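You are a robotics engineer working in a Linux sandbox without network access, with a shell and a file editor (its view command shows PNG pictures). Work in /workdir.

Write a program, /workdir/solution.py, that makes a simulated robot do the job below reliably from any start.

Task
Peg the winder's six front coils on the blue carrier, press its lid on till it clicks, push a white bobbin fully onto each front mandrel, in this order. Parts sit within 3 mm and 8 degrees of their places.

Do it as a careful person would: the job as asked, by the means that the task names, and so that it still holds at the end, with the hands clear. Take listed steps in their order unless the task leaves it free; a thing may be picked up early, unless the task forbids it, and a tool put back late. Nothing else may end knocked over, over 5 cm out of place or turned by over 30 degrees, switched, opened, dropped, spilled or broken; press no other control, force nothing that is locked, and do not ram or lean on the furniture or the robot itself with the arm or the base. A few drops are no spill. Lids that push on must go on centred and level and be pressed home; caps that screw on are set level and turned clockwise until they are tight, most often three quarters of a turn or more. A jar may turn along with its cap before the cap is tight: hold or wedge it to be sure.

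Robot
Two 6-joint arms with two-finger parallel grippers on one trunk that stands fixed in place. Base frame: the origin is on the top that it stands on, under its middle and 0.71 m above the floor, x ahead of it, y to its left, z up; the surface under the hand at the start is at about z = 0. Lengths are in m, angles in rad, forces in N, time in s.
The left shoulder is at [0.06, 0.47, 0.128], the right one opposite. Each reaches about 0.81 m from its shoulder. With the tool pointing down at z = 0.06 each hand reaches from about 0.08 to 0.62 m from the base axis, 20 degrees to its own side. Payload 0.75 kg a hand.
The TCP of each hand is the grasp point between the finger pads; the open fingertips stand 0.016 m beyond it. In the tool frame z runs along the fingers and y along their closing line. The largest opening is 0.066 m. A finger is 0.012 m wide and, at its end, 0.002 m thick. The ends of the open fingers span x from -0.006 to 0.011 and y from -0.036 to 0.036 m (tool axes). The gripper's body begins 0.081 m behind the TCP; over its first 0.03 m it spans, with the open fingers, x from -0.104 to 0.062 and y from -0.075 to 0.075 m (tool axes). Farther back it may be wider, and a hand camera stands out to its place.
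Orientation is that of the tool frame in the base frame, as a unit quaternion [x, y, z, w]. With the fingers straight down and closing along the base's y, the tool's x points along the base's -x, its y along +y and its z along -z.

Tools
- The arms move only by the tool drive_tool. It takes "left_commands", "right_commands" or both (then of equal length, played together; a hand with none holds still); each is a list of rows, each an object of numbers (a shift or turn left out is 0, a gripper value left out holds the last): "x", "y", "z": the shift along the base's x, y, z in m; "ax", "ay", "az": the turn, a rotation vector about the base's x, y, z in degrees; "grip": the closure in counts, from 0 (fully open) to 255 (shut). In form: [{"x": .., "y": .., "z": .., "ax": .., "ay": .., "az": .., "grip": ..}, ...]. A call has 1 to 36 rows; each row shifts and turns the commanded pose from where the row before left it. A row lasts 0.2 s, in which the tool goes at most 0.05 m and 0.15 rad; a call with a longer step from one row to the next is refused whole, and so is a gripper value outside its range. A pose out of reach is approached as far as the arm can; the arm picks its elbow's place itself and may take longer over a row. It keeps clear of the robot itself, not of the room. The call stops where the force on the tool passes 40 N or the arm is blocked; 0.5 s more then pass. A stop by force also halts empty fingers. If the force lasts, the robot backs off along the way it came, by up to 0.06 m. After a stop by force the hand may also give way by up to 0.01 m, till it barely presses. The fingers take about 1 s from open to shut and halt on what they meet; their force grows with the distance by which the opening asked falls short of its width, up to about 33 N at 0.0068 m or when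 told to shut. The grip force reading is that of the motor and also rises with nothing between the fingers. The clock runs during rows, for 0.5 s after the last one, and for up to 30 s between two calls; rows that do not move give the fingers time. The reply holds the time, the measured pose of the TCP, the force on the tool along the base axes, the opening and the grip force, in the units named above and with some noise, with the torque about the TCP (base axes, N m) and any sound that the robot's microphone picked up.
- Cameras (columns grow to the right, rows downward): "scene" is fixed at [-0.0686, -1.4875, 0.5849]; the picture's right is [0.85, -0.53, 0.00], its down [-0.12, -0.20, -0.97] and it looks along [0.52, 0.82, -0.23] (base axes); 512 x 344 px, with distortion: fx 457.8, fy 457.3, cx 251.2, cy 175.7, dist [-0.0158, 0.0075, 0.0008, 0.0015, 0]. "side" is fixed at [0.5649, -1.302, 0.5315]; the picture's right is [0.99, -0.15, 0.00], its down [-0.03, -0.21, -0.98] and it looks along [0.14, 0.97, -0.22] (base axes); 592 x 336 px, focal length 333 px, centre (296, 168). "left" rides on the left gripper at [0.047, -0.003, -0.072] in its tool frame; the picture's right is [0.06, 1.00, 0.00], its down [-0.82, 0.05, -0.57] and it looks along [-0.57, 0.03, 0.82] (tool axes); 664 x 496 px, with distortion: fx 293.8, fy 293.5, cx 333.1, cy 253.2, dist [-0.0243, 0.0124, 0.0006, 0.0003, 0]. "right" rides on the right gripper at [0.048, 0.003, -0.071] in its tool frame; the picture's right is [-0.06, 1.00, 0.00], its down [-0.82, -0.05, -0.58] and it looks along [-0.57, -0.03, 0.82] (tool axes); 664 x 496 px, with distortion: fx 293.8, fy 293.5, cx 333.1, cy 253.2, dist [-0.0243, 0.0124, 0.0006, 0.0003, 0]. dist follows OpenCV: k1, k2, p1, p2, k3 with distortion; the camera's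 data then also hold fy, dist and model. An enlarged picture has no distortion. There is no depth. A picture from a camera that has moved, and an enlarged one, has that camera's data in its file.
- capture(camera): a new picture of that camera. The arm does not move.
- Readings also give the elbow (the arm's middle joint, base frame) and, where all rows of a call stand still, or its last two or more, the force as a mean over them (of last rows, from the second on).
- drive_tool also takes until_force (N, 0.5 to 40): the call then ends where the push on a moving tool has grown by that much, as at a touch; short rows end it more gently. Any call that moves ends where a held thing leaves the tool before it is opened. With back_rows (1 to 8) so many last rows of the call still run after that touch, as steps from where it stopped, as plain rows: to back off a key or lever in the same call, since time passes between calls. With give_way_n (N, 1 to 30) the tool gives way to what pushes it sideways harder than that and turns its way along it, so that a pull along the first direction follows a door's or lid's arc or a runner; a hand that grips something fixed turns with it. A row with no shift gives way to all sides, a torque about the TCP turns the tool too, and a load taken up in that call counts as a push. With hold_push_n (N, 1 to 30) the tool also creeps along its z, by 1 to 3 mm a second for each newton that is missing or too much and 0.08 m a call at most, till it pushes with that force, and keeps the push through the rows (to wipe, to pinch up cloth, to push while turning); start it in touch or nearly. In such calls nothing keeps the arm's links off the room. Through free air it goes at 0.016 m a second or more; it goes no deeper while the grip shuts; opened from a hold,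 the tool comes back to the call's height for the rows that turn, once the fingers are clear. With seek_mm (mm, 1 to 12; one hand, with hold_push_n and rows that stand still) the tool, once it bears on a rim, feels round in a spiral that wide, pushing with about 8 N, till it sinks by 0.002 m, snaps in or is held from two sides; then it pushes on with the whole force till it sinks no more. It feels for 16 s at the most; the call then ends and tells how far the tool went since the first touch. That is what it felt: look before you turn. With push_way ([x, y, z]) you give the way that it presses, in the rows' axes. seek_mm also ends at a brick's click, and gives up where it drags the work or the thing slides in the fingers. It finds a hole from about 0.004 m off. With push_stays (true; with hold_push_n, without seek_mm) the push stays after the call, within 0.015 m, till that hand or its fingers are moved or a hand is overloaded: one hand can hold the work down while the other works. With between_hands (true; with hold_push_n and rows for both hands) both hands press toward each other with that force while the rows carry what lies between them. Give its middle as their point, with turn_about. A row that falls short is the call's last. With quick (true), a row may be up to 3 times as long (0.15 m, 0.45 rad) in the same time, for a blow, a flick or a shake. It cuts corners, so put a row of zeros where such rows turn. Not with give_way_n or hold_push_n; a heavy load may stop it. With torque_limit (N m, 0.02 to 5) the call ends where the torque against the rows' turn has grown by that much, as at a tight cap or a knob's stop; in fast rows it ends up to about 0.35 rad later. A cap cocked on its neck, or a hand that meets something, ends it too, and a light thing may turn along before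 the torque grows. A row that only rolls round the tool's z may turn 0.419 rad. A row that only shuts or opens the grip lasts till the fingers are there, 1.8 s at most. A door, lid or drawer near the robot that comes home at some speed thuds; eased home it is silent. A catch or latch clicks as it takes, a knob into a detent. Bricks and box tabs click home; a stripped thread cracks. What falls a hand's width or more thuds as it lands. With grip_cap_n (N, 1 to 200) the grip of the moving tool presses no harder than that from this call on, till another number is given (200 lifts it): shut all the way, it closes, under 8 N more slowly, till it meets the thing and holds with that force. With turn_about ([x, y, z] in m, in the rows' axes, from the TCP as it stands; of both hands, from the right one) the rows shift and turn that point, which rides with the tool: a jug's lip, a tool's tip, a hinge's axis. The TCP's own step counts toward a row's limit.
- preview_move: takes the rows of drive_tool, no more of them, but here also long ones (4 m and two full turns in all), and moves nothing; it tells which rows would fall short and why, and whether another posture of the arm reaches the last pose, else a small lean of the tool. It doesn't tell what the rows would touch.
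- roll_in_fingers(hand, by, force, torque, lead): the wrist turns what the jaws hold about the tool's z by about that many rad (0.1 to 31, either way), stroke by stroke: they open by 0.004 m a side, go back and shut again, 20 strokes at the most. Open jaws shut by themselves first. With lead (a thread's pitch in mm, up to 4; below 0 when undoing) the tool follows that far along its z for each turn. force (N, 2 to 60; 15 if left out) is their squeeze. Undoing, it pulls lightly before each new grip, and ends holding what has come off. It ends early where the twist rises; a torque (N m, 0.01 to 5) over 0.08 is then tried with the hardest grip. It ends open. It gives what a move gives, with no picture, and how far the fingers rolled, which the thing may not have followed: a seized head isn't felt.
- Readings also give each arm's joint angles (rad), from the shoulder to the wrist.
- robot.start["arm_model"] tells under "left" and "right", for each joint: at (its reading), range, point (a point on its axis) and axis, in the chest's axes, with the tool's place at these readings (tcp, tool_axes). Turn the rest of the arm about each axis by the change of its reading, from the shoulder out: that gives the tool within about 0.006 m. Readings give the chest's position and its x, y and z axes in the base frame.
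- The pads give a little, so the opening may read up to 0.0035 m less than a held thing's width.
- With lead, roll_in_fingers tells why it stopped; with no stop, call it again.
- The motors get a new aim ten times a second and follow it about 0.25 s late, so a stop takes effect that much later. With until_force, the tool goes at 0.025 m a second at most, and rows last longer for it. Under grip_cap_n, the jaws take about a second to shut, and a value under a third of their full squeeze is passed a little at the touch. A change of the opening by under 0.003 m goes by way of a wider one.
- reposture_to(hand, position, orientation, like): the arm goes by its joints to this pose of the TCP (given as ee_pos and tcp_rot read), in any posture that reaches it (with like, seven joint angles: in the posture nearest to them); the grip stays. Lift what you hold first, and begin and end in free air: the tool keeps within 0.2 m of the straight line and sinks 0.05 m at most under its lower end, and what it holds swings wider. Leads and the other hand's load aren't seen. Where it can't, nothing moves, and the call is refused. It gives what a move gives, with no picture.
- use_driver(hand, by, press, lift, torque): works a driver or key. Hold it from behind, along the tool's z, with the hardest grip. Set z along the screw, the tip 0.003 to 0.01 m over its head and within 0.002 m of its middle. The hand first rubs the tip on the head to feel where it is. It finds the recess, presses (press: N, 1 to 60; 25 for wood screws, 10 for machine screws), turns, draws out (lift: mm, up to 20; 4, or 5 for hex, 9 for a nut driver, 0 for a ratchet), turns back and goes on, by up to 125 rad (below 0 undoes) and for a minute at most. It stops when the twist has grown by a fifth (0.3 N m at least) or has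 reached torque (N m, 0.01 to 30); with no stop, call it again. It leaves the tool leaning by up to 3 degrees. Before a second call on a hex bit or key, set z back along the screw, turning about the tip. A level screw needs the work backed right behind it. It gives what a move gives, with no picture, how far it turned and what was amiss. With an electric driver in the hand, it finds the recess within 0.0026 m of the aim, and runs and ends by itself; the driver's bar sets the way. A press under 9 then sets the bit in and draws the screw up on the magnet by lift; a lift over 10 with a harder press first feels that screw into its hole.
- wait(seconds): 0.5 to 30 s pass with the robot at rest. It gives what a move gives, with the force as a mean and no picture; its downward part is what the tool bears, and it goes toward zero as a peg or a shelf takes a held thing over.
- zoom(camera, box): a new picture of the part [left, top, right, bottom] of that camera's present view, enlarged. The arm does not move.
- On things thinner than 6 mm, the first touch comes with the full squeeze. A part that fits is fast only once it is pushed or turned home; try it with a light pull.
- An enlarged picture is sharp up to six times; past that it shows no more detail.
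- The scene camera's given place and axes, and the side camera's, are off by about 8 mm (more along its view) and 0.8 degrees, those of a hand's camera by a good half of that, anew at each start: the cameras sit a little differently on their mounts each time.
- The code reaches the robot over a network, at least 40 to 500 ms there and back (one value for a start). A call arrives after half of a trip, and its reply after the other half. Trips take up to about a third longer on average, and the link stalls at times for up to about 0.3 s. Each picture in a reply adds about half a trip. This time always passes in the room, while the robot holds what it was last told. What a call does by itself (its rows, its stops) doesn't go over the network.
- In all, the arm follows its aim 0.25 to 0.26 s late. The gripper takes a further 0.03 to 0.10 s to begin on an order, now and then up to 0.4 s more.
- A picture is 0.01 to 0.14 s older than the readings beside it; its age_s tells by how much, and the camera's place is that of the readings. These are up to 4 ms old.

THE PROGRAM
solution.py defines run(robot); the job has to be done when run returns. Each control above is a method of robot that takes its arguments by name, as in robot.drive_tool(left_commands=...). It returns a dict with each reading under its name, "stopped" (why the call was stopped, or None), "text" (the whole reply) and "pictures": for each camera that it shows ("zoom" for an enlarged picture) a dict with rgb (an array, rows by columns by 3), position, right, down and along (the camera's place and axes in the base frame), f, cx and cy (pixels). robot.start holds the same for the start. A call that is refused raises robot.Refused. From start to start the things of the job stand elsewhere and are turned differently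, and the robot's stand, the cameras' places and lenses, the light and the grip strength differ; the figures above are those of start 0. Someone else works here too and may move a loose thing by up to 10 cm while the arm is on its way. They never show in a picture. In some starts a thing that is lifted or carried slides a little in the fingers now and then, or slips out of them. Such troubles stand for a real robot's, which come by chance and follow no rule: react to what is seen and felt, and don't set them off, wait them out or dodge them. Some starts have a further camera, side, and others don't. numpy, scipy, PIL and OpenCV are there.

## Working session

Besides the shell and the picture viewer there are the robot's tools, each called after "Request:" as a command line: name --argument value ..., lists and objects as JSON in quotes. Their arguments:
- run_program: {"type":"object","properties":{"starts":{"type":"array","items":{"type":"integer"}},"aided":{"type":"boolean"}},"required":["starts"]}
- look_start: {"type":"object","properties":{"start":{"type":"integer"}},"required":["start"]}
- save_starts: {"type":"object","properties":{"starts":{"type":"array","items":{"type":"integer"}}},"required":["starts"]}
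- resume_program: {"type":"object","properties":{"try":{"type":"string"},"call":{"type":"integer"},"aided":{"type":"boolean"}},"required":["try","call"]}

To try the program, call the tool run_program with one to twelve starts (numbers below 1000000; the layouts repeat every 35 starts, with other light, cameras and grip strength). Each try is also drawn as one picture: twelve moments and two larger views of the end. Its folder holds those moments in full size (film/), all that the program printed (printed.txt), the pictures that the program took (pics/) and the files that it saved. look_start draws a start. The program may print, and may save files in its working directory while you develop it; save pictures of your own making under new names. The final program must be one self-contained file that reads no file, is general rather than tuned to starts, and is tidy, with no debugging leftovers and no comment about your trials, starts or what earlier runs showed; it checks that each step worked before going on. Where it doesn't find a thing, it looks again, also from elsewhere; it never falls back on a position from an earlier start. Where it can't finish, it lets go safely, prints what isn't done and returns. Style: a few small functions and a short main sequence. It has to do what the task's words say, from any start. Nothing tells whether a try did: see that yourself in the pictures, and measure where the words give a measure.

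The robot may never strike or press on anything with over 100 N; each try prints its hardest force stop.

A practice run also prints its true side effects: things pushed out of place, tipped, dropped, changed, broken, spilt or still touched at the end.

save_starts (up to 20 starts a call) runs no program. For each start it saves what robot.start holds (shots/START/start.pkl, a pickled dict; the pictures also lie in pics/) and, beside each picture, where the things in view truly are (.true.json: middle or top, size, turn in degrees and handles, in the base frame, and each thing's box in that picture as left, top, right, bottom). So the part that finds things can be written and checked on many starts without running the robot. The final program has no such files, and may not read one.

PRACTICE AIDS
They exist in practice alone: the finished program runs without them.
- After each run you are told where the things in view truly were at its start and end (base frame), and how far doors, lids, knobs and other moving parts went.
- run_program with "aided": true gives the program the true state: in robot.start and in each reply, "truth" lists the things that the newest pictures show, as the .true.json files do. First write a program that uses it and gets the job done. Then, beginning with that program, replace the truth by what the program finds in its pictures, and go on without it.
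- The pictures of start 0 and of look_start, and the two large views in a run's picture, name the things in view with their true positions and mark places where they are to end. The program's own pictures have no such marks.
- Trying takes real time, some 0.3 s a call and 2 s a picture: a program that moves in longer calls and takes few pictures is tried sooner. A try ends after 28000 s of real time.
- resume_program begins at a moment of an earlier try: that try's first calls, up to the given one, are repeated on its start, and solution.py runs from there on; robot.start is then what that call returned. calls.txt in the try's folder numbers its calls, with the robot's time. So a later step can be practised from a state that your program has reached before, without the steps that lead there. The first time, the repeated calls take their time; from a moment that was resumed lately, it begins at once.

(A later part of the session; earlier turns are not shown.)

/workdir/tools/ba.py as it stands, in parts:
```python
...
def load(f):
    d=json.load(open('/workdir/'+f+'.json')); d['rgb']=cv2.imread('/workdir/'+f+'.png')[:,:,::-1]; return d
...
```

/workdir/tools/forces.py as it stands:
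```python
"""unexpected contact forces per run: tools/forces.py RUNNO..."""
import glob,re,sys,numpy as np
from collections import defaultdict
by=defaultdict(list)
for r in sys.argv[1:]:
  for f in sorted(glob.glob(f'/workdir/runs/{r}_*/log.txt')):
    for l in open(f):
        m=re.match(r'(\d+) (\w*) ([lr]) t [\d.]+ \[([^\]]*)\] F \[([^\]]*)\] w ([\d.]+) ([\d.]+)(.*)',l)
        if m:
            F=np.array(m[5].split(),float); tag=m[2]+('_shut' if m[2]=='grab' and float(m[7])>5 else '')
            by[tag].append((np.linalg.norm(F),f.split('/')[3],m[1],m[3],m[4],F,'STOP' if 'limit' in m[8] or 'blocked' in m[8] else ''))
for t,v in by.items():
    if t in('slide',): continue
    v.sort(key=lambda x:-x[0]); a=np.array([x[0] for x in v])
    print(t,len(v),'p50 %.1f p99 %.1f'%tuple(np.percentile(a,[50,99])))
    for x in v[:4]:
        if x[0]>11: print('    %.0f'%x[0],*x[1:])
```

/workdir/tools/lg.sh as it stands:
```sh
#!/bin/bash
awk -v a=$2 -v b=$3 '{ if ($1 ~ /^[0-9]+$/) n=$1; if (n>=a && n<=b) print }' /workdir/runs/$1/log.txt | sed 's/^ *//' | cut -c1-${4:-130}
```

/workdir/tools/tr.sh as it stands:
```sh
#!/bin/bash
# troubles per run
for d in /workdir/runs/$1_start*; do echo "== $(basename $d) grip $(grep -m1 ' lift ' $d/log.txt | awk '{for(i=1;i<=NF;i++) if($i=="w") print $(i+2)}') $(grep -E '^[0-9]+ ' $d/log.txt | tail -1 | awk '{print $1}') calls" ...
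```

Request:
run_program --starts '[64,43,49,50,51,52,53,54,55,56,57,58]'

```text
start 64: the program ran to its end; ended at 929 s after 658 calls; force stops 0; side effects: none; picture: runs/038_start64/film.png
truly, at the start (base frame, m): blue coil carrier middle [0.288, 0.087, 0.013], turned -96.0 degrees; wound coil middle [0.448, 0.124, 0.227], turned -90.0 degrees; wound coil middle [0.448, 0.024, 0.227], turned -90.0 degrees; wound coil middle [0.448, -0.076, 0.227], turned -90.0 degrees; wound coil middle [0.448, -0.176, 0.227], turned -90.0 degrees; wound coil middle [0.448, -0.276, 0.227], turned -90.0 degrees; wound coil middle [0.448, -0.376, 0.227], turned -90.0 degrees; clear carrier lid middle [0.224, -0.08, 0.024], turned -91.0 degrees; wound coil middle [0.685, 0.124, 0.297], turned -90.0 degrees; wound coil middle [0.685, 0.024, 0.297], turned -90.0 degrees; wound coil middle [0.685, -0.076, 0.297], turned -90.0 degrees; wound coil middle [0.685, -0.176, 0.297], turned -90.0 degrees; wound coil middle [0.685, -0.276, 0.297], turned -90.0 degrees; wound coil middle [0.685, -0.376, 0.297], turned -90.0 degrees; white bobbin middle [0.285, -0.367, 0.019], turned -115.0 degrees; white bobbin middle [0.266, -0.407, 0.019], turned -115.0 degrees
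truly, at the end (base frame, m): blue coil carrier middle [0.206, 0.051, 0.013], turned -93.0 degrees; wound coil middle [0.229, 0.094, 0.021], turned -93.0 degrees; wound coil middle [0.188, 0.096, 0.021], turned -93.0 degrees; wound coil middle [0.227, 0.05, 0.021], turned -93.0 degrees; wound coil middle [0.185, 0.052, 0.021], turned -91.0 degrees; wound coil middle [0.225, 0.006, 0.021], turned -92.0 degrees; wound coil middle [0.183, 0.008, 0.021], turned -91.0 degrees; clear carrier lid middle [0.206, 0.051, 0.03], turned -93.0 degrees; wound coil middle [0.685, 0.124, 0.297], turned -90.0 degrees; wound coil middle [0.685, 0.024, 0.297], turned -90.0 degrees; wound coil middle [0.685, -0.076, 0.297], turned -90.0 degrees; wound coil middle [0.685, -0.176, 0.297], turned -90.0 degrees; wound coil middle [0.685, -0.276, 0.297], turned -90.0 degrees; wound coil middle [0.685, -0.376, 0.297], turned -90.0 degrees; white bobbin middle [0.449, 0.124, 0.227], turned -90.0 degrees; white bobbin middle [0.449, 0.024, 0.227], turned -90.0 degrees

start 43: the program ran to its end; ended at 933 s after 709 calls; force stops 0; side effects: none; picture: runs/038_start43/film.png
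truly, at the start (base frame, m): blue coil carrier middle [0.221, 0.084, 0.013], turned -91.0 degrees; wound coil middle [0.448, 0.124, 0.227], turned -90.0 degrees; wound coil middle [0.448, 0.024, 0.227], turned -90.0 degrees; wound coil middle [0.448, -0.076, 0.227], turned -90.0 degrees; wound coil middle [0.448, -0.176, 0.227], turned -90.0 degrees; wound coil middle [0.448, -0.276, 0.227], turned -90.0 degrees; wound coil middle [0.448, -0.376, 0.227], turned -90.0 degrees; clear carrier lid middle [0.268, -0.08, 0.024], turned -94.0 degrees; wound coil middle [0.685, 0.124, 0.297], turned -90.0 degrees; wound coil middle [0.685, 0.024, 0.297], turned -90.0 degrees; wound coil middle [0.685, -0.076, 0.297], turned -90.0 degrees; wound coil middle [0.685, -0.176, 0.297], turned -90.0 degrees; wound coil middle [0.685, -0.276, 0.297], turned -90.0 degrees; wound coil middle [0.685, -0.376, 0.297], turned -90.0 degrees; white bobbin middle [0.284, -0.326, 0.019], turned -106.0 degrees; white bobbin middle [0.272, -0.368, 0.019], turned -106.0 degrees
truly, at the end (base frame, m): blue coil carrier middle [0.205, 0.054, 0.013], turned -92.0 degrees; wound coil middle [0.227, 0.097, 0.021], turned -91.0 degrees; wound coil middle [0.185, 0.098, 0.021], turned -92.0 degrees; wound coil middle [0.226, 0.053, 0.021], turned -90.0 degrees; wound coil middle [0.184, 0.054, 0.021], turned -90.0 degrees; wound coil middle [0.224, 0.009, 0.021], turned -91.0 degrees; wound coil middle [0.182, 0.01, 0.021], turned -91.0 degrees; clear carrier lid middle [0.205, 0.054, 0.03], turned -92.0 degrees; wound coil middle [0.685, 0.124, 0.297], turned -90.0 degrees; wound coil middle [0.685, 0.024, 0.297], turned -90.0 degrees; wound coil middle [0.685, -0.076, 0.297], turned -90.0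 degrees; wound coil middle [0.685, -0.176, 0.297], turned -90.0 degrees; wound coil middle [0.685, -0.276, 0.297], turned -90.0 degrees; wound coil middle [0.685, -0.376, 0.297], turned -90.0 degrees; white bobbin middle [0.449, -0.376, 0.227], turned -90.0 degrees; white bobbin middle [0.449, 0.024, 0.227], turned -90.0 degrees

start 49: the program ran to its end; ended at 921 s after 568 calls; force stops 0; side effects: none; picture: runs/038_start49/film.png
truly, at the start (base frame, m): blue coil carrier middle [0.239, 0.096, 0.013], turned -105.0 degrees; wound coil middle [0.448, 0.124, 0.227], turned -90.0 degrees; wound coil middle [0.448, 0.024, 0.227], turned -90.0 degrees; wound coil middle [0.448, -0.076, 0.227], turned -90.0 degrees; wound coil middle [0.448, -0.176, 0.227], turned -90.0 degrees; wound coil middle [0.448, -0.276, 0.227], turned -90.0 degrees; wound coil middle [0.448, -0.376, 0.227], turned -90.0 degrees; clear carrier lid middle [0.27, -0.075, 0.024], turned -90.0 degrees; wound coil middle [0.685, 0.024, 0.297], turned -90.0 degrees; wound coil middle [0.685, -0.076, 0.297], turned -90.0 degrees; wound coil middle [0.685, -0.176, 0.297], turned -90.0 degrees; wound coil middle [0.685, -0.276, 0.297], turned -90.0 degrees; wound coil middle [0.685, -0.376, 0.297], turned -90.0 degrees; white bobbin middle [0.257, -0.358, 0.019], turned -94.0 degrees; white bobbin middle [0.254, -0.402, 0.019], turned -94.0 degrees; white bobbin middle [0.251, -0.445, 0.019], turned -94.0 degrees
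truly, at the end (base frame, m): blue coil carrier middle [0.203, 0.051, 0.013], turned -89.0 degrees; wound coil middle [0.223, 0.096, 0.021], turned -89.0 degrees; wound coil middle [0.181, 0.095, 0.021], turned -90.0 degrees; wound coil middle [0.224, 0.052, 0.021], turned -89.0 degrees; wound coil middle [0.182, 0.051, 0.021], turned -89.0 degrees; wound coil middle [0.224, 0.007, 0.021], turned -89.0 degrees; wound coil middle [0.182, 0.007, 0.021], turned -89.0 degrees; clear carrier lid middle [0.203, 0.051, 0.03], turned -90.0 degrees; wound coil middle [0.685, 0.024, 0.297], turned -90.0 degrees; wound coil middle [0.685, -0.076, 0.297], turned -90.0 degrees; wound coil middle [0.685, -0.176, 0.297], turned -90.0 degrees; wound coil middle [0.685, -0.276, 0.297], turned -90.0 degrees; wound coil middle [0.685, -0.376, 0.297], turned -90.0 degrees; white bobbin middle [0.449, 0.124, 0.227], turned -90.0 degrees; white bobbin middle [0.449, 0.024, 0.227], turned -90.0 degrees; white bobbin middle [0.449, -0.376, 0.227], turned -90.0 degrees

start 50: the program ran to its end; ended at 917 s after 609 calls; force stops 0; side effects: none; picture: runs/038_start50/film.png
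truly, at the start (base frame, m): blue coil carrier middle [0.27, 0.086, 0.013], turned -87.0 degrees; wound coil middle [0.398, 0.124, 0.227], turned -90.0 degrees; wound coil middle [0.398, 0.024, 0.227], turned -90.0 degrees; wound coil middle [0.398, -0.076, 0.227], turned -90.0 degrees; wound coil middle [0.398, -0.176, 0.227], turned -90.0 degrees; wound coil middle [0.398, -0.276, 0.227], turned -90.0 degrees; wound coil middle [0.398, -0.376, 0.227], turned -90.0 degrees; clear carrier lid middle [0.225, -0.083, 0.024], turned -85.0 degrees; wound coil middle [0.635, 0.124, 0.297], turned -90.0 degrees; wound coil middle [0.635, 0.024, 0.297], turned -90.0 degrees; wound coil middle [0.635, -0.076, 0.297], turned -90.0 degrees; wound coil middle [0.635, -0.176, 0.297], turned -90.0 degrees; wound coil middle [0.635, -0.276, 0.297], turned -90.0 degrees; wound coil middle [0.635, -0.376, 0.297], turned -90.0 degrees; white bobbin middle [0.225, -0.342, 0.019], turned -68.0 degrees; white bobbin middle [0.242, -0.383, 0.019], turned -68.0 degrees
truly, at the end (base frame, m): blue coil carrier middle [0.206, 0.06, 0.013], turned -91.0 degrees; wound coil middle [0.228, 0.104, 0.021], turned -91.0 degrees; wound coil middle [0.186, 0.105, 0.021], turned -91.0 degrees; wound coil middle [0.227, 0.06, 0.021], turned -92.0 degrees; wound coil middle [0.185, 0.061, 0.021], turned -92.0 degrees; wound coil middle [0.226, 0.016, 0.021], turned -92.0 degrees; wound coil middle [0.184, 0.017, 0.021], turned -91.0 degrees; clear carrier lid middle [0.206, 0.06, 0.03], turned -92.0 degrees; wound coil middle [0.635, 0.124, 0.297], turned -90.0 degrees; wound coil middle [0.635, 0.024, 0.297], turned -90.0 degrees; wound coil middle [0.635, -0.076, 0.297], turned -90.0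 degrees; wound coil middle [0.635, -0.176, 0.297], turned -90.0 degrees; wound coil middle [0.635, -0.276, 0.297], turned -90.0 degrees; wound coil middle [0.635, -0.376, 0.297], turned -90.0 degrees; white bobbin middle [0.399, -0.376, 0.227], turned -90.0 degrees; white bobbin middle [0.399, 0.024, 0.227], turned -90.0 degrees

start 51: the program ran to its end; ended at 737 s after 572 calls; force stops 0; side effects: none; picture: runs/038_start51/film.png
truly, at the start (base frame, m): blue coil carrier middle [0.253, 0.097, 0.013], turned -87.0 degrees; wound coil middle [0.448, 0.124, 0.227], turned -90.0 degrees; wound coil middle [0.448, 0.024, 0.227], turned -90.0 degrees; wound coil middle [0.448, -0.076, 0.227], turned -90.0 degrees; wound coil middle [0.448, -0.176, 0.227], turned -90.0 degrees; wound coil middle [0.448, -0.276, 0.227], turned -90.0 degrees; wound coil middle [0.448, -0.376, 0.227], turned -90.0 degrees; clear carrier lid middle [0.282, -0.072, 0.024], turned 88.0 degrees; wound coil middle [0.685, 0.124, 0.297], turned -90.0 degrees; wound coil middle [0.685, 0.024, 0.297], turned -90.0 degrees; wound coil middle [0.685, -0.076, 0.297], turned -90.0 degrees; wound coil middle [0.685, -0.176, 0.297], turned -90.0 degrees; wound coil middle [0.685, -0.276, 0.297], turned -90.0 degrees; wound coil middle [0.685, -0.376, 0.297], turned -90.0 degrees; white bobbin middle [0.308, -0.352, 0.019], turned -93.0 degrees; white bobbin middle [0.306, -0.396, 0.019], turned -93.0 degrees
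truly, at the end (base frame, m): blue coil carrier middle [0.199, 0.052, 0.013], turned -89.0 degrees; wound coil middle [0.219, 0.097, 0.021], turned -89.0 degrees; wound coil middle [0.177, 0.096, 0.021], turned -89.0 degrees; wound coil middle [0.22, 0.053, 0.021], turned -89.0 degrees; wound coil middle [0.178, 0.052, 0.021], turned -89.0 degrees; wound coil middle [0.221, 0.009, 0.021], turned -89.0 degrees; wound coil middle [0.179, 0.008, 0.021], turned -89.0 degrees; clear carrier lid middle [0.199, 0.052, 0.03], turned 91.0 degrees; wound coil middle [0.685, 0.124, 0.297], turned -90.0 degrees; wound coil middle [0.685, 0.024, 0.297], turned -90.0 degrees; wound coil middle [0.685, -0.076, 0.297], turned -90.0 degrees; wound coil middle [0.685, -0.176, 0.297], turned -90.0 degrees; wound coil middle [0.685, -0.276, 0.297], turned -90.0 degrees; wound coil middle [0.685, -0.376, 0.297], turned -90.0 degrees; white bobbin middle [0.449, 0.124, 0.227], turned -90.0 degrees; white bobbin middle [0.449, 0.024, 0.227], turned -90.0 degrees

start 52: the program ran to its end; ended at 949 s after 630 calls; force stops 1, the hardest at 40 N; side effects: none; picture: runs/038_start52/film.png
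truly, at the start (base frame, m): blue coil carrier middle [0.24, 0.104, 0.013], turned -90.0 degrees; wound coil middle [0.448, 0.024, 0.227], turned -90.0 degrees; wound coil middle [0.448, -0.076, 0.227], turned -90.0 degrees; wound coil middle [0.448, -0.176, 0.227], turned -90.0 degrees; wound coil middle [0.448, -0.276, 0.227], turned -90.0 degrees; wound coil middle [0.448, -0.376, 0.227], turned -90.0 degrees; clear carrier lid middle [0.236, -0.063, 0.024], turned -97.0 degrees; wound coil middle [0.685, 0.024, 0.297], turned -90.0 degrees; wound coil middle [0.685, -0.176, 0.297], turned -90.0 degrees; wound coil middle [0.685, -0.276, 0.297], turned -90.0 degrees; wound coil middle [0.685, -0.376, 0.297], turned -90.0 degrees; white bobbin middle [0.296, -0.364, 0.019], turned -101.0 degrees; white bobbin middle [0.288, -0.407, 0.019], turned -101.0 degrees; white bobbin middle [0.28, -0.45, 0.019], turned -101.0 degrees; white bobbin middle [0.255, -0.356, 0.019], turned -101.0 degrees; white bobbin middle [0.247, -0.399, 0.019], turned -101.0 degrees
truly, at the end (base frame, m): blue coil carrier middle [0.205, 0.058, 0.013], turned -89.0 degrees; wound coil middle [0.183, 0.102, 0.021], turned -89.0 degrees; wound coil middle [0.226, 0.059, 0.021], turned -89.0 degrees; wound coil middle [0.184, 0.058, 0.021], turned -89.0 degrees; wound coil middle [0.227, 0.015, 0.021], turned -89.0 degrees; wound coil middle [0.185, 0.014, 0.021], turned -88.0 degrees; clear carrier lid middle [0.205, 0.058, 0.03], turned -89.0 degrees; wound coil middle [0.685, -0.176, 0.297], turned -90.0 degrees; wound coil middle [0.685, -0.276, 0.297], turned -90.0 degrees; wound coil middle [0.685, -0.376, 0.297], turned -90.0 degrees; white bobbin middle [0.449, 0.124, 0.227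], turned -90.0 degrees; white bobbin middle [0.449, 0.024, 0.227], turned -90.0 degrees; white bobbin middle [0.449, -0.376, 0.227], turned -90.0 degrees; white bobbin middle [0.449, -0.276, 0.227], turned -90.0 degrees; white bobbin middle [0.449, -0.176, 0.227], turned -90.0 degrees; white bobbin middle [0.449, -0.076, 0.227], turned -90.0 degrees

start 53: the program ran to its end; ended at 907 s after 571 calls; force stops 1, the hardest at 40 N; side effects: none; picture: runs/038_start53/film.png
truly, at the start (base frame, m): blue coil carrier middle [0.244, 0.096, 0.013], turned -96.0 degrees; wound coil middle [0.448, 0.124, 0.227], turned -90.0 degrees; wound coil middle [0.448, 0.024, 0.227], turned -90.0 degrees; wound coil middle [0.448, -0.076, 0.227], turned -90.0 degrees; wound coil middle [0.448, -0.176, 0.227], turned -90.0 degrees; wound coil middle [0.448, -0.276, 0.227], turned -90.0 degrees; wound coil middle [0.448, -0.376, 0.227], turned -90.0 degrees; clear carrier lid middle [0.252, -0.073, 0.024], turned -89.0 degrees; wound coil middle [0.685, 0.124, 0.297], turned -90.0 degrees; wound coil middle [0.685, 0.024, 0.297], turned -90.0 degrees; wound coil middle [0.685, -0.076, 0.297], turned -90.0 degrees; wound coil middle [0.685, -0.176, 0.297], turned -90.0 degrees; wound coil middle [0.685, -0.276, 0.297], turned -90.0 degrees; wound coil middle [0.685, -0.376, 0.297], turned -90.0 degrees; white bobbin middle [0.308, -0.337, 0.019], turned -113.0 degrees; white bobbin middle [0.291, -0.377, 0.019], turned -113.0 degrees
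truly, at the end (base frame, m): blue coil carrier middle [0.198, 0.056, 0.013], turned -88.0 degrees; wound coil middle [0.218, 0.101, 0.021], turned -88.0 degrees; wound coil middle [0.176, 0.099, 0.021], turned -88.0 degrees; wound coil middle [0.219, 0.057, 0.021], turned -88.0 degrees; wound coil middle [0.177, 0.055, 0.021], turned -88.0 degrees; wound coil middle [0.221, 0.013, 0.021], turned -88.0 degrees; wound coil middle [0.179, 0.011, 0.021], turned -88.0 degrees; clear carrier lid middle [0.198, 0.056, 0.03], turned -88.0 degrees; wound coil middle [0.685, 0.124, 0.297], turned -90.0 degrees; wound coil middle [0.685, 0.024, 0.297], turned -90.0 degrees; wound coil middle [0.685, -0.076, 0.297], turned -90.0 degrees; wound coil middle [0.685, -0.176, 0.297], turned -90.0 degrees; wound coil middle [0.685, -0.276, 0.297], turned -90.0 degrees; wound coil middle [0.685, -0.376, 0.297], turned -90.0 degrees; white bobbin middle [0.449, 0.124, 0.227], turned -90.0 degrees; white bobbin middle [0.449, 0.024, 0.227], turned -90.0 degrees

start 54: the program ran to its end; ended at 1043 s after 616 calls; force stops 0; side effects: none; picture: runs/038_start54/film.png
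truly, at the start (base frame, m): blue coil carrier middle [0.258, 0.093, 0.013], turned -67.0 degrees; wound coil middle [0.448, 0.124, 0.227], turned -90.0 degrees; wound coil middle [0.448, 0.024, 0.227], turned -90.0 degrees; wound coil middle [0.448, -0.076, 0.227], turned -90.0 degrees; wound coil middle [0.448, -0.176, 0.227], turned -90.0 degrees; wound coil middle [0.448, -0.276, 0.227], turned -90.0 degrees; wound coil middle [0.448, -0.376, 0.227], turned -90.0 degrees; clear carrier lid middle [0.276, -0.078, 0.024], turned -84.0 degrees; wound coil middle [0.685, 0.124, 0.297], turned -90.0 degrees; wound coil middle [0.685, 0.024, 0.297], turned -90.0 degrees; wound coil middle [0.685, -0.076, 0.297], turned -90.0 degrees; wound coil middle [0.685, -0.176, 0.297], turned -90.0 degrees; wound coil middle [0.685, -0.276, 0.297], turned -90.0 degrees; wound coil middle [0.685, -0.376, 0.297], turned -90.0 degrees; white bobbin middle [0.261, -0.318, 0.019], turned 17.0 degrees; white bobbin middle [0.26, -0.376, 0.019], turned -76.0 degrees
truly, at the end (base frame, m): blue coil carrier middle [0.212, 0.047, 0.013], turned -91.0 degrees; wound coil middle [0.192, 0.092, 0.021], turned -90.0 degrees; wound coil middle [0.233, 0.047, 0.021], turned -91.0 degrees; wound coil middle [0.191, 0.047, 0.021], turned -90.0 degrees; wound coil middle [0.232, 0.003, 0.021], turned -91.0 degrees; wound coil middle [0.19, 0.004, 0.021], turned -91.0 degrees; clear carrier lid middle [0.212, 0.047, 0.03], turned -91.0 degrees; wound coil middle [0.685, 0.124, 0.297], turned -90.0 degrees; wound coil middle [0.685, 0.024, 0.297], turned -90.0 degrees; wound coil middle [0.685, -0.076, 0.297], turned -90.0 degrees; wound coil middle [0.685, -0.176, 0.297], turned -90.0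 degrees; wound coil middle [0.685, -0.276, 0.297], turned -90.0 degrees; wound coil middle [0.685, -0.376, 0.297], turned -90.0 degrees; white bobbin middle [0.449, -0.376, 0.227], turned -90.0 degrees; white bobbin middle [0.449, 0.024, 0.227], turned -90.0 degrees; white bobbin middle [0.449, 0.124, 0.227], turned -90.0 degrees

start 55: the program ran to its end; ended at 937 s after 654 calls; force stops 0; side effects: none; picture: runs/038_start55/film.png
truly, at the start (base frame, m): blue coil carrier middle [0.26, 0.093, 0.013], turned -103.0 degrees; wound coil middle [0.448, 0.124, 0.227], turned -90.0 degrees; wound coil middle [0.448, 0.024, 0.227], turned -90.0 degrees; wound coil middle [0.448, -0.076, 0.227], turned -90.0 degrees; wound coil middle [0.448, -0.176, 0.227], turned -90.0 degrees; wound coil middle [0.448, -0.276, 0.227], turned -90.0 degrees; wound coil middle [0.448, -0.376, 0.227], turned -90.0 degrees; clear carrier lid middle [0.239, -0.077, 0.024], turned -98.0 degrees; wound coil middle [0.685, 0.024, 0.297], turned -90.0 degrees; wound coil middle [0.685, -0.076, 0.297], turned -90.0 degrees; wound coil middle [0.685, -0.176, 0.297], turned -90.0 degrees; wound coil middle [0.685, -0.276, 0.297], turned -90.0 degrees; wound coil middle [0.685, -0.376, 0.297], turned -90.0 degrees; white bobbin middle [0.289, -0.342, 0.019], turned -97.0 degrees; white bobbin middle [0.284, -0.386, 0.019], turned -97.0 degrees; white bobbin middle [0.278, -0.43, 0.019], turned -97.0 degrees
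truly, at the end (base frame, m): blue coil carrier middle [0.198, 0.055, 0.013], turned -90.0 degrees; wound coil middle [0.219, 0.099, 0.021], turned -90.0 degrees; wound coil middle [0.177, 0.099, 0.021], turned -90.0 degrees; wound coil middle [0.219, 0.055, 0.021], turned -91.0 degrees; wound coil middle [0.177, 0.055, 0.021], turned -90.0 degrees; wound coil middle [0.219, 0.011, 0.021], turned -90.0 degrees; wound coil middle [0.177, 0.011, 0.021], turned -90.0 degrees; clear carrier lid middle [0.198, 0.055, 0.03], turned -91.0 degrees; wound coil middle [0.685, 0.024, 0.297], turned -90.0 degrees; wound coil middle [0.685, -0.076, 0.297], turned -90.0 degrees; wound coil middle [0.685, -0.176, 0.297], turned -90.0 degrees; wound coil middle [0.685, -0.276, 0.297], turned -90.0 degrees; wound coil middle [0.685, -0.376, 0.297], turned -90.0 degrees; white bobbin middle [0.449, 0.124, 0.227], turned -90.0 degrees; white bobbin middle [0.449, 0.024, 0.227], turned -90.0 degrees; white bobbin middle [0.449, -0.376, 0.227], turned -90.0 degrees

start 56: the program ran to its end; ended at 808 s after 624 calls; force stops 0; side effects: none; picture: runs/038_start56/film.png
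truly, at the start (base frame, m): blue coil carrier middle [0.231, 0.093, 0.013], turned -91.0 degrees; wound coil middle [0.398, 0.124, 0.227], turned -90.0 degrees; wound coil middle [0.398, 0.024, 0.227], turned -90.0 degrees; wound coil middle [0.398, -0.076, 0.227], turned -90.0 degrees; wound coil middle [0.398, -0.176, 0.227], turned -90.0 degrees; wound coil middle [0.398, -0.276, 0.227], turned -90.0 degrees; wound coil middle [0.398, -0.376, 0.227], turned -90.0 degrees; clear carrier lid middle [0.227, -0.078, 0.024], turned -81.0 degrees; wound coil middle [0.635, 0.124, 0.297], turned -90.0 degrees; wound coil middle [0.635, 0.024, 0.297], turned -90.0 degrees; wound coil middle [0.635, -0.076, 0.297], turned -90.0 degrees; wound coil middle [0.635, -0.176, 0.297], turned -90.0 degrees; wound coil middle [0.635, -0.276, 0.297], turned -90.0 degrees; wound coil middle [0.635, -0.376, 0.297], turned -90.0 degrees; white bobbin middle [0.227, -0.318, 0.019], turned -71.0 degrees; white bobbin middle [0.241, -0.359, 0.019], turned -71.0 degrees
truly, at the end (base frame, m): blue coil carrier middle [0.196, 0.047, 0.013], turned -89.0 degrees; wound coil middle [0.215, 0.092, 0.021], turned -88.0 degrees; wound coil middle [0.174, 0.091, 0.021], turned -89.0 degrees; wound coil middle [0.217, 0.048, 0.021], turned -89.0 degrees; wound coil middle [0.175, 0.047, 0.021], turned -89.0 degrees; wound coil middle [0.217, 0.004, 0.021], turned -89.0 degrees; wound coil middle [0.176, 0.003, 0.021], turned -89.0 degrees; clear carrier lid middle [0.196, 0.047, 0.03], turned -89.0 degrees; wound coil middle [0.635, 0.124, 0.297], turned -90.0 degrees; wound coil middle [0.635, 0.024, 0.297], turned -90.0 degrees; wound coil middle [0.635, -0.076, 0.297], turned -90.0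 degrees; wound coil middle [0.635, -0.176, 0.297], turned -90.0 degrees; wound coil middle [0.635, -0.276, 0.297], turned -90.0 degrees; wound coil middle [0.635, -0.376, 0.297], turned -90.0 degrees; white bobbin middle [0.399, -0.376, 0.227], turned -90.0 degrees; white bobbin middle [0.399, 0.024, 0.227], turned -90.0 degrees

start 57: the program ran to its end; ended at 820 s after 571 calls; force stops 0; side effects: none; picture: runs/038_start57/film.png
truly, at the start (base frame, m): blue coil carrier middle [0.291, 0.103, 0.013], turned -93.0 degrees; wound coil middle [0.448, 0.124, 0.227], turned -90.0 degrees; wound coil middle [0.448, 0.024, 0.227], turned -90.0 degrees; wound coil middle [0.448, -0.076, 0.227], turned -90.0 degrees; wound coil middle [0.448, -0.176, 0.227], turned -90.0 degrees; wound coil middle [0.448, -0.276, 0.227], turned -90.0 degrees; wound coil middle [0.448, -0.376, 0.227], turned -90.0 degrees; clear carrier lid middle [0.237, -0.062, 0.024], turned -102.0 degrees; wound coil middle [0.685, 0.124, 0.297], turned -90.0 degrees; wound coil middle [0.685, 0.024, 0.297], turned -90.0 degrees; wound coil middle [0.685, -0.076, 0.297], turned -90.0 degrees; wound coil middle [0.685, -0.176, 0.297], turned -90.0 degrees; wound coil middle [0.685, -0.276, 0.297], turned -90.0 degrees; wound coil middle [0.685, -0.376, 0.297], turned -90.0 degrees; white bobbin middle [0.288, -0.325, 0.019], turned -72.0 degrees; white bobbin middle [0.302, -0.366, 0.019], turned -72.0 degrees
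truly, at the end (base frame, m): blue coil carrier middle [0.196, 0.059, 0.013], turned -88.0 degrees; wound coil middle [0.215, 0.103, 0.021], turned -88.0 degrees; wound coil middle [0.173, 0.102, 0.021], turned -88.0 degrees; wound coil middle [0.216, 0.059, 0.021], turned -88.0 degrees; wound coil middle [0.175, 0.058, 0.021], turned -89.0 degrees; wound coil middle [0.218, 0.015, 0.021], turned -88.0 degrees; wound coil middle [0.176, 0.014, 0.021], turned -89.0 degrees; clear carrier lid middle [0.196, 0.059, 0.03], turned -89.0 degrees; wound coil middle [0.685, 0.124, 0.297], turned -90.0 degrees; wound coil middle [0.685, 0.024, 0.297], turned -90.0 degrees; wound coil middle [0.685, -0.076, 0.297], turned -90.0 degrees; wound coil middle [0.685, -0.176, 0.297], turned -90.0 degrees; wound coil middle [0.685, -0.276, 0.297], turned -90.0 degrees; wound coil middle [0.685, -0.376, 0.297], turned -90.0 degrees; white bobbin middle [0.449, -0.376, 0.227], turned -90.0 degrees; white bobbin middle [0.449, 0.024, 0.227], turned -90.0 degrees

start 58: the program ran to its end; ended at 842 s after 599 calls; force stops 0; side effects: none; picture: runs/038_start58/film.png
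truly, at the start (base frame, m): blue coil carrier middle [0.214, 0.095, 0.013], turned -152.0 degrees; wound coil middle [0.448, 0.124, 0.227], turned -90.0 degrees; wound coil middle [0.448, 0.024, 0.227], turned -90.0 degrees; wound coil middle [0.448, -0.076, 0.227], turned -90.0 degrees; wound coil middle [0.448, -0.176, 0.227], turned -90.0 degrees; wound coil middle [0.448, -0.276, 0.227], turned -90.0 degrees; wound coil middle [0.448, -0.376, 0.227], turned -90.0 degrees; clear carrier lid middle [0.241, -0.072, 0.024], turned -77.0 degrees; wound coil middle [0.685, 0.024, 0.297], turned -90.0 degrees; wound coil middle [0.685, -0.076, 0.297], turned -90.0 degrees; wound coil middle [0.685, -0.176, 0.297], turned -90.0 degrees; wound coil middle [0.685, -0.276, 0.297], turned -90.0 degrees; wound coil middle [0.685, -0.376, 0.297], turned -90.0 degrees; white bobbin middle [0.308, -0.328, 0.019], turned -88.0 degrees; white bobbin middle [0.31, -0.372, 0.019], turned -88.0 degrees; white bobbin middle [0.311, -0.416, 0.019], turned -88.0 degrees
truly, at the end (base frame, m): blue coil carrier middle [0.204, 0.057, 0.013], turned -92.0 degrees; wound coil middle [0.226, 0.1, 0.021], turned -92.0 degrees; wound coil middle [0.184, 0.101, 0.021], turned -92.0 degrees; wound coil middle [0.225, 0.056, 0.021], turned -91.0 degrees; wound coil middle [0.183, 0.057, 0.021], turned -91.0 degrees; wound coil middle [0.224, 0.012, 0.021], turned -92.0 degrees; wound coil middle [0.182, 0.013, 0.021], turned -92.0 degrees; clear carrier lid middle [0.204, 0.057, 0.03], turned -92.0 degrees; wound coil middle [0.685, 0.024, 0.297], turned -90.0 degrees; wound coil middle [0.685, -0.076, 0.297], turned -90.0 degrees; wound coil middle [0.685, -0.176, 0.297], turned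 -90.0 degrees; wound coil middle [0.685, -0.276, 0.297], turned -90.0 degrees; wound coil middle [0.685, -0.376, 0.297], turned -90.0 degrees; white bobbin middle [0.449, -0.376, 0.227], turned -90.0 degrees; white bobbin middle [0.449, 0.124, 0.227], turned -90.0 degrees; white bobbin middle [0.449, 0.024, 0.227], turned -90.0 degrees
```

```bash
cd /workdir; tools/tr.sh 038 200 12; python tools/forces.py 038 | tail -30; grep -n "force limit\|passed\|40 N" runs/038_start5[23]/log.txt | cut -c1-220 | head
```

```text
== 038_start43 grip 20.7 709 calls
at 378 in lean_for : the bobbin lies out of reach | 
== 038_start49 grip 32.9 568 calls
== 038_start50 grip 30.6 609 calls
== 038_start51 grip 33.0 572 calls
== 038_start52 grip 25.7 630 calls
== 038_start53 grip 20.1 571 calls
== 038_start54 grip 20.3 616 calls
== 038_start55 grip 22.4 654 calls
== 038_start56 grip 33.1 624 calls
276 close_lid r t 379.1 [184.8 -19.  130.5] F [1.7 4.3 1. ] w 0.0 26.5 stopped in row 10 (right hand): the held thing left the tool; the commanded pose is now th ['heard: thud']
at 276 in close_lid : the right hand did not get where it was sent | the held thing left the tool; the comm
== 038_start57 grip 33.1 571 calls
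== 038_start58 grip 32.1 599 calls
== 038_start64 grip 32.7 658 calls
at 47 in grab : the carrier was not seen | 
face 313 p50 2.5 p99 5.8
find_stations 25 p50 3.2 p99 4.5
rest 114 p50 2.4 p99 3.6
hover 241 p50 4.6 p99 7.7
grab 637 p50 2.2 p99 8.2
approach 1066 p50 2.5 p99 5.6
grab_shut 208 p50 4.9 p99 8.4
lift 246 p50 2.5 p99 5.5
put_down 114 p50 1.7 p99 4.5
let_go 414 p50 2.4 p99 8.8
    25 038_start55 611 r  441.2 -276.9  234.1 [-23.   -9.7   1.9] 
    24 038_start54 566 r  431.8 -268.2  226.6 [-22.3  -9.7   0.1] 
    15 038_start51 527 r  437.2 -262.2  234.9 [-13.3  -6.5   0.8] 
    12 038_start53 567 r  439.2 -383.   226.1 [-11.3  -3.9   1.6] 
draw_carrier 13 p50 5.9 p99 8.6
peg_coil 72 p50 1.4 p99 2.9
enter 179 p50 3.3 p99 8.4
close_lid 61 p50 5.4 p99 8.7
stand_bobbin 26 p50 2.6 p99 3.6
 7 p50 6.3 p99 8.5
mount_bobbin 72 p50 3.5 p99 5.1
press_bobbin 3 p50 3.7 p99 4.8
runs/038_start52/log.txt:803:581 slide r t 880.6 [ 443.8 -267.1  238.9] F [0.9 0.1 0.8] w 21.7 25.7 stopped in row 2 (right hand): the force on the tool passed its limit at 40 N (the reading 
runs/038_start53/log.txt:576:417 slide l t 675.3 [439.9  21.  229.6] F [-0.3  0.7  1. ] w 21.8 19.3 stopped in row 2 (left hand): the force on the tool passed its limit at 40 N (the readings 
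```

```bash
cd /workdir && tools/lg.sh 038_start52 568 590 170; echo; tools/lg.sh 038_start53 405 424 170; echo;  tools/lg.sh 038_start55 600 615 170; echo; tools/lg.sh 038_start64 40 56 170; grep -n -A1 "^417 slide" runs/038_start53/log.txt | head -2; python - <<'E'
import pickle
L=pickle.load(open('/workdir/runs/038_start53/log.pkl','rb'))['log']
print([e['r']['stopped'] for e in L if e['n']==417])
E
```

```text
568 enter r t 865.6 [ 426.1 -267.4  239.7] F [1.6 0.9 0.5] w 22.7 25.8 stopped in row 4 (right hand): the force on the tool changed by as much as was asked; the  
entered [  1.    0.6 -14.    0.   -0.2  -0. ]
569 slide r t 866.7 [ 427.  -267.3  239.5] F [-10.1  -4.8   1.9] w 22.7 26.6  
570 slide r t 868.5 [ 428.8 -267.2  239.2] F [-17.5  -2.7   1.4] w 22.7 25.8  
571 slide r t 869.6 [ 430.2 -267.1  239.4] F [-18.7  -4.2   2.3] w 22.7 25.5  
572 slide r t 870.7 [ 431.8 -267.2  239.2] F [-17.7  -3.2   1.6] w 22.7 26.5  
573 slide r t 871.8 [ 433.9 -266.9  239.1] F [-17.7  -3.5   2. ] w 22.7 26.5  
574 slide r t 872.9 [ 436.3 -267.   239.3] F [-19.2  -2.9   2.5] w 22.7 25.5  
575 slide r t 874.0 [ 439.9 -266.9  239.3] F [-12.4  -1.9   1. ] w 22.7 25.9  
576 slide r t 875.1 [ 441.2 -266.9  239.3] F [-16.3  -2.5   2. ] w 22.7 25.7  
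577 slide r t 876.3 [ 441.3 -266.8  239.3] F [-23.5  -4.9   1.1] w 22.7 25.8  
578 slide r t 877.4 [ 441.8 -266.8  239.1] F [-23.2  -5.4   3.1] w 22.0 25.8  
579 slide r t 878.5 [ 443.7 -266.8  238.9] F [-29.6  -5.8   2.5] w 22.1 26.1  
580 slide r t 879.6 [ 443.8 -266.8  238.9] F [-37.5  -8.8   3.3] w 22.1 25.7  
581 slide r t 880.6 [ 443.8 -267.1  238.9] F [0.9 0.1 0.8] w 21.7 25.7 stopped in row 2 (right hand): the force on the tool passed its limit at 40 N (the reading 
slide -> 0.0177
582 let_go r t 881.7 [ 443.1 -266.2  239.2] F [-0.5  0.3  1.2] w 34.7 0.0  
583 let_go r t 883.4 [ 409.7 -266.7  237.5] F [ 1.9  1.7 -0.8] w 34.7 0.1  
584 face r t 884.5 [ 364.1 -267.3  243. ] F [ 2.3  2.1 -0.7] w 44.8 0.1  
look v117 coil sh 0.85 [-0.9 -1.6  4.3 -1.  -0.6  0.1] at [ 441.6 -269.2  238.9]
part on [-0.9 -1.6  0.3 -1.  -0.6  0.1]
> fit_bobbin r call 585
> take_bobbin r call 585
> take r bobbin call 585
> find r bobbin call 585
586 hover r t 889.0 [ 272.1 -383.3  168.7] F [-3.3 -1.  -2.1] w 44.8 0.2  
sightings [(282, -450), (304, -357), (422, -98)]
look v118 coil sh 0.94 [ 2.3 -6.7 -4.7 -0.1  1.   9.6] at [ 279.7 -456.7   29.7]
tray 0.356
589 hover r t 891.5 [ 285.4 -436.3  166.3] F [2.  1.2 1.2] w 44.8 0.1  
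sightings [(218, -570), (282, -452), (302, -362)]
look v119 coil sh 0.90 [ 5.4 -4.2 -4.3  0.2  0.8  9.4] at [ 276.6 -456.2   29.3]
tray 0.352
> pick_up r bobbin call 591
lean 0
> grab r bobbin call 593

405 slide l t 660.4 [424.9  21.1 230.1] F [-14.2   5.6   0.8] w 22.6 19.6  
406 slide l t 661.6 [426.5  20.1 230. ] F [-13.    6.1   0. ] w 22.5 20.3  
407 slide l t 662.9 [427.   19.9 230. ] F [-16.3   9.6  -0.3] w 22.4 20.1  
408 slide l t 664.1 [427.5  19.8 230. ] F [-17.2  10.1   0.5] w 22.4 19.4  
409 slide l t 665.3 [428.4  20.  230.2] F [-21.1  14.5   0.4] w 22.4 20.1  
410 slide l t 666.5 [429.2  19.8 230.3] F [-21.6  15.6   1.8] w 22.4 19.9  
411 slide l t 667.8 [430.   19.7 229.8] F [-22.3  13.7   1. ] w 22.4 20.0  
412 slide l t 669.0 [430.9  20.  230. ] F [-25.7  18.5   2.1] w 22.4 20.2  
413 slide l t 670.2 [432.1  20.1 229.8] F [-25.4  17.5   0.9] w 22.3 19.5  
414 slide l t 671.4 [433.5  20.2 229.7] F [-29.   20.8   1.2] w 22.3 20.0  
415 slide l t 672.6 [435.2  20.4 229.7] F [-28.6  19.4   0.5] w 22.3 20.1  
416 slide l t 673.8 [437.1  20.8 229.9] F [-27.6  18.7   0.6] w 22.1 20.1  
417 slide l t 675.3 [439.9  21.  229.6] F [-0.3  0.7  1. ] w 21.8 19.3 stopped in row 2 (left hand): the force on the tool passed its limit at 40 N (the readings 
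slide -> 0.0188
418 let_go l t 676.5 [439.5  20.6 229.6] F [-0.4  2.5 -0.3] w 34.8 0.1  
419 let_go l t 678.5 [405.1  19.7 231.2] F [ 2.1 -5.4 -1.4] w 34.8 0.1  
420 face l t 679.7 [360.1  20.5 233.3] F [ 1.1 -4.9 -1.2] w 44.9 0.0  
look v090 coil sh 0.93 [-1.4  0.2  4.2 -0.6  0.9 -0.2] at [436.7  21.7 228.2]
part on [-1.4  0.2  0.2 -0.6  0.9 -0.2]
422 rest l t 685.7 [236.9 374.6 329.5] F [ 0.8 -1.5  2.2] w 44.9 0.2  
> fit_bobbin r call 422
> take_bobbin r call 422
> take r bobbin call 422
> find r bobbin call 422
423 hover r t 687.8 [ 271.7 -381.3  164.8] F [0.1 0.1 2. ] w 35.0 0.1  
sightings [(240, -401), (256, -360), (272, -322), (276, -415), (316, -327)]
look v091 coil sh 0.88 [ 3.8 -1.3 -1.2 -0.6 -0.1 23.6] at [ 236.2 -403.3   26.2]
tray 0.352
> pick_up r bobbin call 425
lean 0
> grab r bobbin call 427

600 slide r t 870.4 [ 424.9 -271.9  235.2] F [-14.3  -3.1   0.9] w 22.8 21.7  
601 slide r t 871.5 [ 425.7 -271.8  235.2] F [-16.9  -2.9   1.3] w 22.8 21.8  
602 slide r t 872.5 [ 428. -272.  235.] F [-19.5  -4.5   2.1] w 22.8 21.8  
603 slide r t 873.5 [ 429.4 -271.7  235.2] F [-18.9  -2.4   1.1] w 22.8 22.0  
604 slide r t 874.5 [ 432.9 -272.2  235.2] F [-18.6  -4.    1.7] w 22.7 21.7  
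605 slide r t 875.6 [ 435.  -272.2  235.1] F [-16.6  -3.1   1.4] w 22.7 22.3  
606 slide r t 876.6 [ 438.5 -272.   234.8] F [-15.1  -3.    0.9] w 22.7 21.5  
607 slide r t 877.6 [ 438.9 -272.   234.5] F [-22.5  -6.5   1.7] w 22.4 22.3  
608 slide r t 878.6 [ 440.9 -272.3  234.6] F [-19.8  -3.4   1.2] w 22.2 22.2  
609 slide r t 879.7 [ 441.1 -272.3  234.5] F [-24.7  -6.1   1.7] w 22.1 22.3  
610 slide r t 881.3 [ 441.1 -272.2  234.5] F [-15.6  -5.8   2.1] w 22.1 22.3  
slide -> 0.0187
611 let_go r t 882.3 [ 441.2 -276.9  234.1] F [-23.   -9.7   1.9] w 32.6 0.0  
612 let_go r t 884.0 [ 407.3 -270.   234.9] F [ 2.7  2.  -0.2] w 35.1 0.1  
613 face r t 885.0 [ 363.7 -272.5  234.8] F [ 2.5  2.4 -1.1] w 45.0 0.0  
look v107 coil sh 0.92 [-0.7 -1.   3.9  0.7 -0.2  0.4] at [ 439.1 -273.   231.5]
part on [-0.7 -1.  -0.1  0.7 -0.2  0.4]
> fit_bobbin r call 614
> take_bobbin r call 614
> take r bobbin call 614
> find r bobbin call 614
615 hover r t 889.1 [ 269.6 -380.7  172.4] F [-2.1 -0.5 -1. ] w 45.0 0.1  
sightings [(199, -568), (226, -433), (282, -428), (300, -332)]
look v108 coil sh 0.18 [ -1.5   2.7 -11.8   1.1  -2.   97.5] at [ 227.5 -431.3   36.8]
look v109 coil sh 0.24 [-13.   20.6 -28.    3.8   3.4  90. ] at [ 213.  -548.4   53. ]
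look v110 coil sh 0.86 [-3.3 -2.6 -5.7 -1.   0.2 96.4] at [ 279.4 -431.3   30.7]
tray 0.352
> pick_up r bobbin call 619
lean 0
> grab r bobbin call 621

40 hover l t 57.0 [253.6  81.8 164.6] F [-2.9  3.4 -0.8] w 44.9 0.0  
sightings [(279, 89)]
look v013 carrier sh 0.75 [-6.1  0.1 -2.9  0.4 -1.3 -0. ] at [285.5  88.7  32.9]
tray 0.350
lean 0
> grab l carrier call 44
45 grab l t 60.4 [259.3  47.9  93.5] F [ 0.5 -1.2  1.4] w 16.1 0.1  
46 grab l t 61.3 [259.8  48.3  72.8] F [ 0.1 -0.1  1. ] w 16.1 0.0  
look v014 carrier sh 0.27 [-8.6 21.5  7.2 -2.1 -4.2 -0.8] at [293.4 110.3  25.1]
!! TROUBLE at 47 in grab : the carrier was not seen where it was expected | 
48  l t 63.2 [260.2  49.2  70.6] F [-1.   1.5  0.9] w 34.9 0.0  
49  l t 65.1 [264.4  45.7 112.2] F [ 0.   0.8 -2. ] w 34.9 0.0  
> draw_carrier l call 49
> find l carrier call 49
50 hover l t 66.4 [285.7  89.  167.5] F [ 0.5 -0.4 -1.8] w 34.9 0.2  
sightings []
52 hover l t 68.5 [163.7  85.4 258.7] F [ 0.1 -0.4 -2.4] w 34.9 0.0  
sightings [(205, 132)]
look v015 carrier sh 0.78 [-4.8  2.2 -2.8 -0.  -0.9 -0.1] at [210.3 134.5  32.8]
tray 0.348
55 hover l t 71.9 [198.6 126.  168.3] F [ 1.  -3.2 -0.1] w 34.9 0.2  
sightings [(205, 132)]
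look v016 carrier sh 0.76 [-4.4 -0.6 -2.7  0.5 -0.  -0.1] at [209.7 131.6  32.7]
tray 0.350
lean 0
> grab l carrier call 59
576:417 slide l t 675.3 [439.9  21.  229.6] F [-0.3  0.7  1. ] w 21.8 19.3 stopped in row 2 (left hand): the force on the tool passed its limit at 40 N (the readings 
577-      slide -> 0.0188
['stopped in row 2 (left hand): the force on the tool passed its limit at 40 N (the readings are from after the stop); the commanded pose is now the measured one']
```

```bash
cd /workdir && tools/lg.sh 038_start56 262 325 150 | grep -v "approach [lr]"
```

```text
266 grab r t 365.7 [ 107.9 -193.9  109. ] F [-0.7  1.7  2.7] w 53.4 0.1  
267 grab r t 366.5 [ 109.8 -194.3   88. ] F [-0.3  0.6  0.8] w 53.4 0.0  
look v056 lid sh 0.96 [ 5.  -4.   0.5 -0.3 -0.2 -0.2] at [ 101.4 -197.8   41.2]
approach 2 calls, miss [-0.1  0.5  1.4  0.1  0.1 -0.2]
271 grab r t 371.9 [ 103.9 -197.3   47. ] F [0.1 0.7 1.5] w 53.4 0.0  
272 grab r t 373.4 [ 103.8 -197.6   46.6] F [1.4 0.7 8.2] w 43.3 32.6  
273 lift r t 374.8 [ 102.9 -197.5   62.9] F [-0.1 -0.3 -3. ] w 43.3 32.7  
274 lift r t 376.2 [ 102.8 -195.8  123. ] F [-0.4  0.8 -3.5] w 43.3 33.1  
look v057 lid sh 0.95 [ 1.  -0.3  0.3 -1.5  1.2 -0.5] at [  99.1 -196.7  117.5]
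load [  0.5  -0.6 -10.2  -1.6   1.1  -0.1]
276 close_lid r t 379.1 [184.8 -19.  130.5] F [1.7 4.3 1. ] w 0.0 26.5 stopped in row 10 (right hand): the held thing left the tool; the commanded pos
!! TROUBLE at 276 in close_lid : the right hand did not get where it was sent | ight hand): the held thing left the tool; the comm
277  r t 379.9 [184.  -20.6 129.4] F [2.1 6.1 0.2] w 0.0 26.1  
278  r t 381.1 [183.8 -20.4 129.5] F [1.8 6.  0.8] w 35.1 0.1  
279  r t 382.8 [180.7 -18.9 174.4] F [ 0.4  0.1 -2.7] w 35.1 0.2  
> close_lid r call 279
> find r carrier call 279
280 hover r t 383.8 [192.7  10.9 163. ] F [-1.6 -5.5 -1.9] w 35.1 0.1  
sightings [(189, 14)]
look v058 carrier sh 0.78 [-3.5 -3.5  3.8 -0.5 -0.7 -1.4] at [192.5  11.5  26.2]
tray 0.298
> find_lid r call 282
> find r lid call 282
283 hover r t 387.8 [ 100.5 -196.4  180.9] F [0.2 3.  1.5] w 35.1 0.1  
sightings [(124, -135)]
look v059 lid sh 0.87 [-2.2  1.7  5.7  2.   1.9  1. ] at [ 126.2 -133.3   41.3]
tray 0.306
286 hover r t 389.6 [ 146.4 -151.7  164.4] F [-1.9 -2.5 -1.1] w 35.1 0.1  
sightings [(128, -133)]
look v060 lid sh 0.99 [ 0.3 -2.5  6.4 -2.1  2.5  0.2] at [ 127.7 -136.5   40.6]
tray 0.312
> pick_up r lid call 288
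lean 0
> grab r lid call 290
291 grab r t 391.3 [ 135.9 -139.5  106.3] F [0.  0.2 1.5] w 53.1 0.1  
292 grab r t 392.1 [ 134.5 -141.8   84.3] F [-0.5  1.   0.6] w 53.1 0.1  
look v061 lid sh 0.93 [ 5.7  1.8 -2.1  0.3  0.1 -0.6] at [ 126.7 -138.6   41.8]
approach 1 calls, miss [ 0.4  0.3  0.9 -0.1 -0.2 -0. ]
295 grab r t 396.0 [ 129.1 -138.8   47.6] F [0.6 1.4 2.4] w 53.1 0.2  
296 grab r t 397.4 [ 128.9 -138.9   47.1] F [0.9 1.9 5.9] w 42.9 32.9  
297 lift r t 398.8 [ 128.6 -138.4   64.5] F [ 1.2 -0.1 -3.5] w 42.9 33.2  
298 lift r t 400.2 [ 128.3 -136.9  123.7] F [-0.2  0.8 -2.1] w 42.9 32.9  
look v062 lid sh 0.89 [0.4 0.3 0.6 1.1 1.3 0.1] at [ 125.4 -136.1  118.1]
load [ -0.3   0.1 -10.    1.2   1.4   0.5]
300 close_lid r t 402.8 [195.4  11.  130.3] F [-1.3 -4.8 -2. ] w 42.9 32.8  
301 close_lid r t 403.6 [195.   10.9 116.2] F [1.2 5.  0. ] w 42.9 32.5  
look v063 lid sh 0.91 [ 1.  -0.2 -1.1  0.3 -2.3  0. ] at [191.3  11.6 111.3]
load [  0.7  -0.  -11.2   1.5  -0.9   0.5]
look v064 carrier sh 0.73 [-4.5 -2.3 -0.9  0.7 -2.6 -0.3] at [195.7   8.2  27.1]
304 close_lid r t 407.0 [195.3   6.7  68.2] F [-0.4  0.1  1. ] w 42.9 32.8  
look v065 lid sh 0.89 [ 0.1 -0.  -0.3 -0.  -0.   0. ] at [192.    7.3  63.3]
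load [  0.8  -0.1 -11.5   1.5  -0.9   0.5]
look v066 carrier sh 0.69 [ 0.6  0.4  0.5  0.9  0.  -0.1] at [191.8   9.4  26.5]
approach 6 calls, miss [-0.1  1.8 -0.9 -0.4 -0.2  0. ]
313 close_lid r t 421.0 [194.4  10.5  57.5] F [ 0.2 -0.1  2. ] w 42.9 32.6  
314 slide r t 422.0 [194.1  10.8  54.9] F [1.2 0.4 2.3] w 42.9 32.7  
315 slide r t 423.6 [194.6  10.5  52.4] F [ 1.1  0.4 15.1] w 42.9 32.8  ['heard: snap']
316 slide r t 424.5 [194.6  10.5  52.4] F [ 2.1  2.1 18.7] w 42.9 32.9  
317 slide r t 425.5 [194.6  10.5  52.3] F [ 0.5  0.2 20.5] w 42.9 32.8  
318 slide r t 426.5 [194.6  10.5  52.3] F [ 0.4 -1.  22.5] w 42.9 33.3  
319 slide r t 427.4 [194.6  10.6  52.3] F [-0.8 -2.5 25. ] w 42.9 32.8  
320 slide r t 428.4 [194.7  10.7  52.3] F [-0.4 -3.3 27.8] w 42.9 32.6  
321 slide r t 430.0 [194.6  10.8  52.4] F [-0.2 -2.6  4.1] w 42.9 33.1  
slide -> 0.0052
322 close_lid r t 431.7 [195.5  56.   52. ] F [-1.2 -6.3 -0.1] w 42.9 32.6  
323 let_go r t 432.7 [195.4  56.4  50.8] F [-1.6 -5.8 -0.8] w 53.2 0.0  
324 let_go r t 434.5 [196.5  58.3  85.3] F [ 0.4  0.3 -2.1] w 53.2 0.0  
325 rest r t 438.9 [ 235.  -368.5  334.4] F [1.3 1.1 2.2] w 53.2 0.0  
> fit_bobbin l call 325
> stand_bobbin r call 325
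> take_bobbin r call 325
> take r bobbin call 325
> find r bobbin call 325
```

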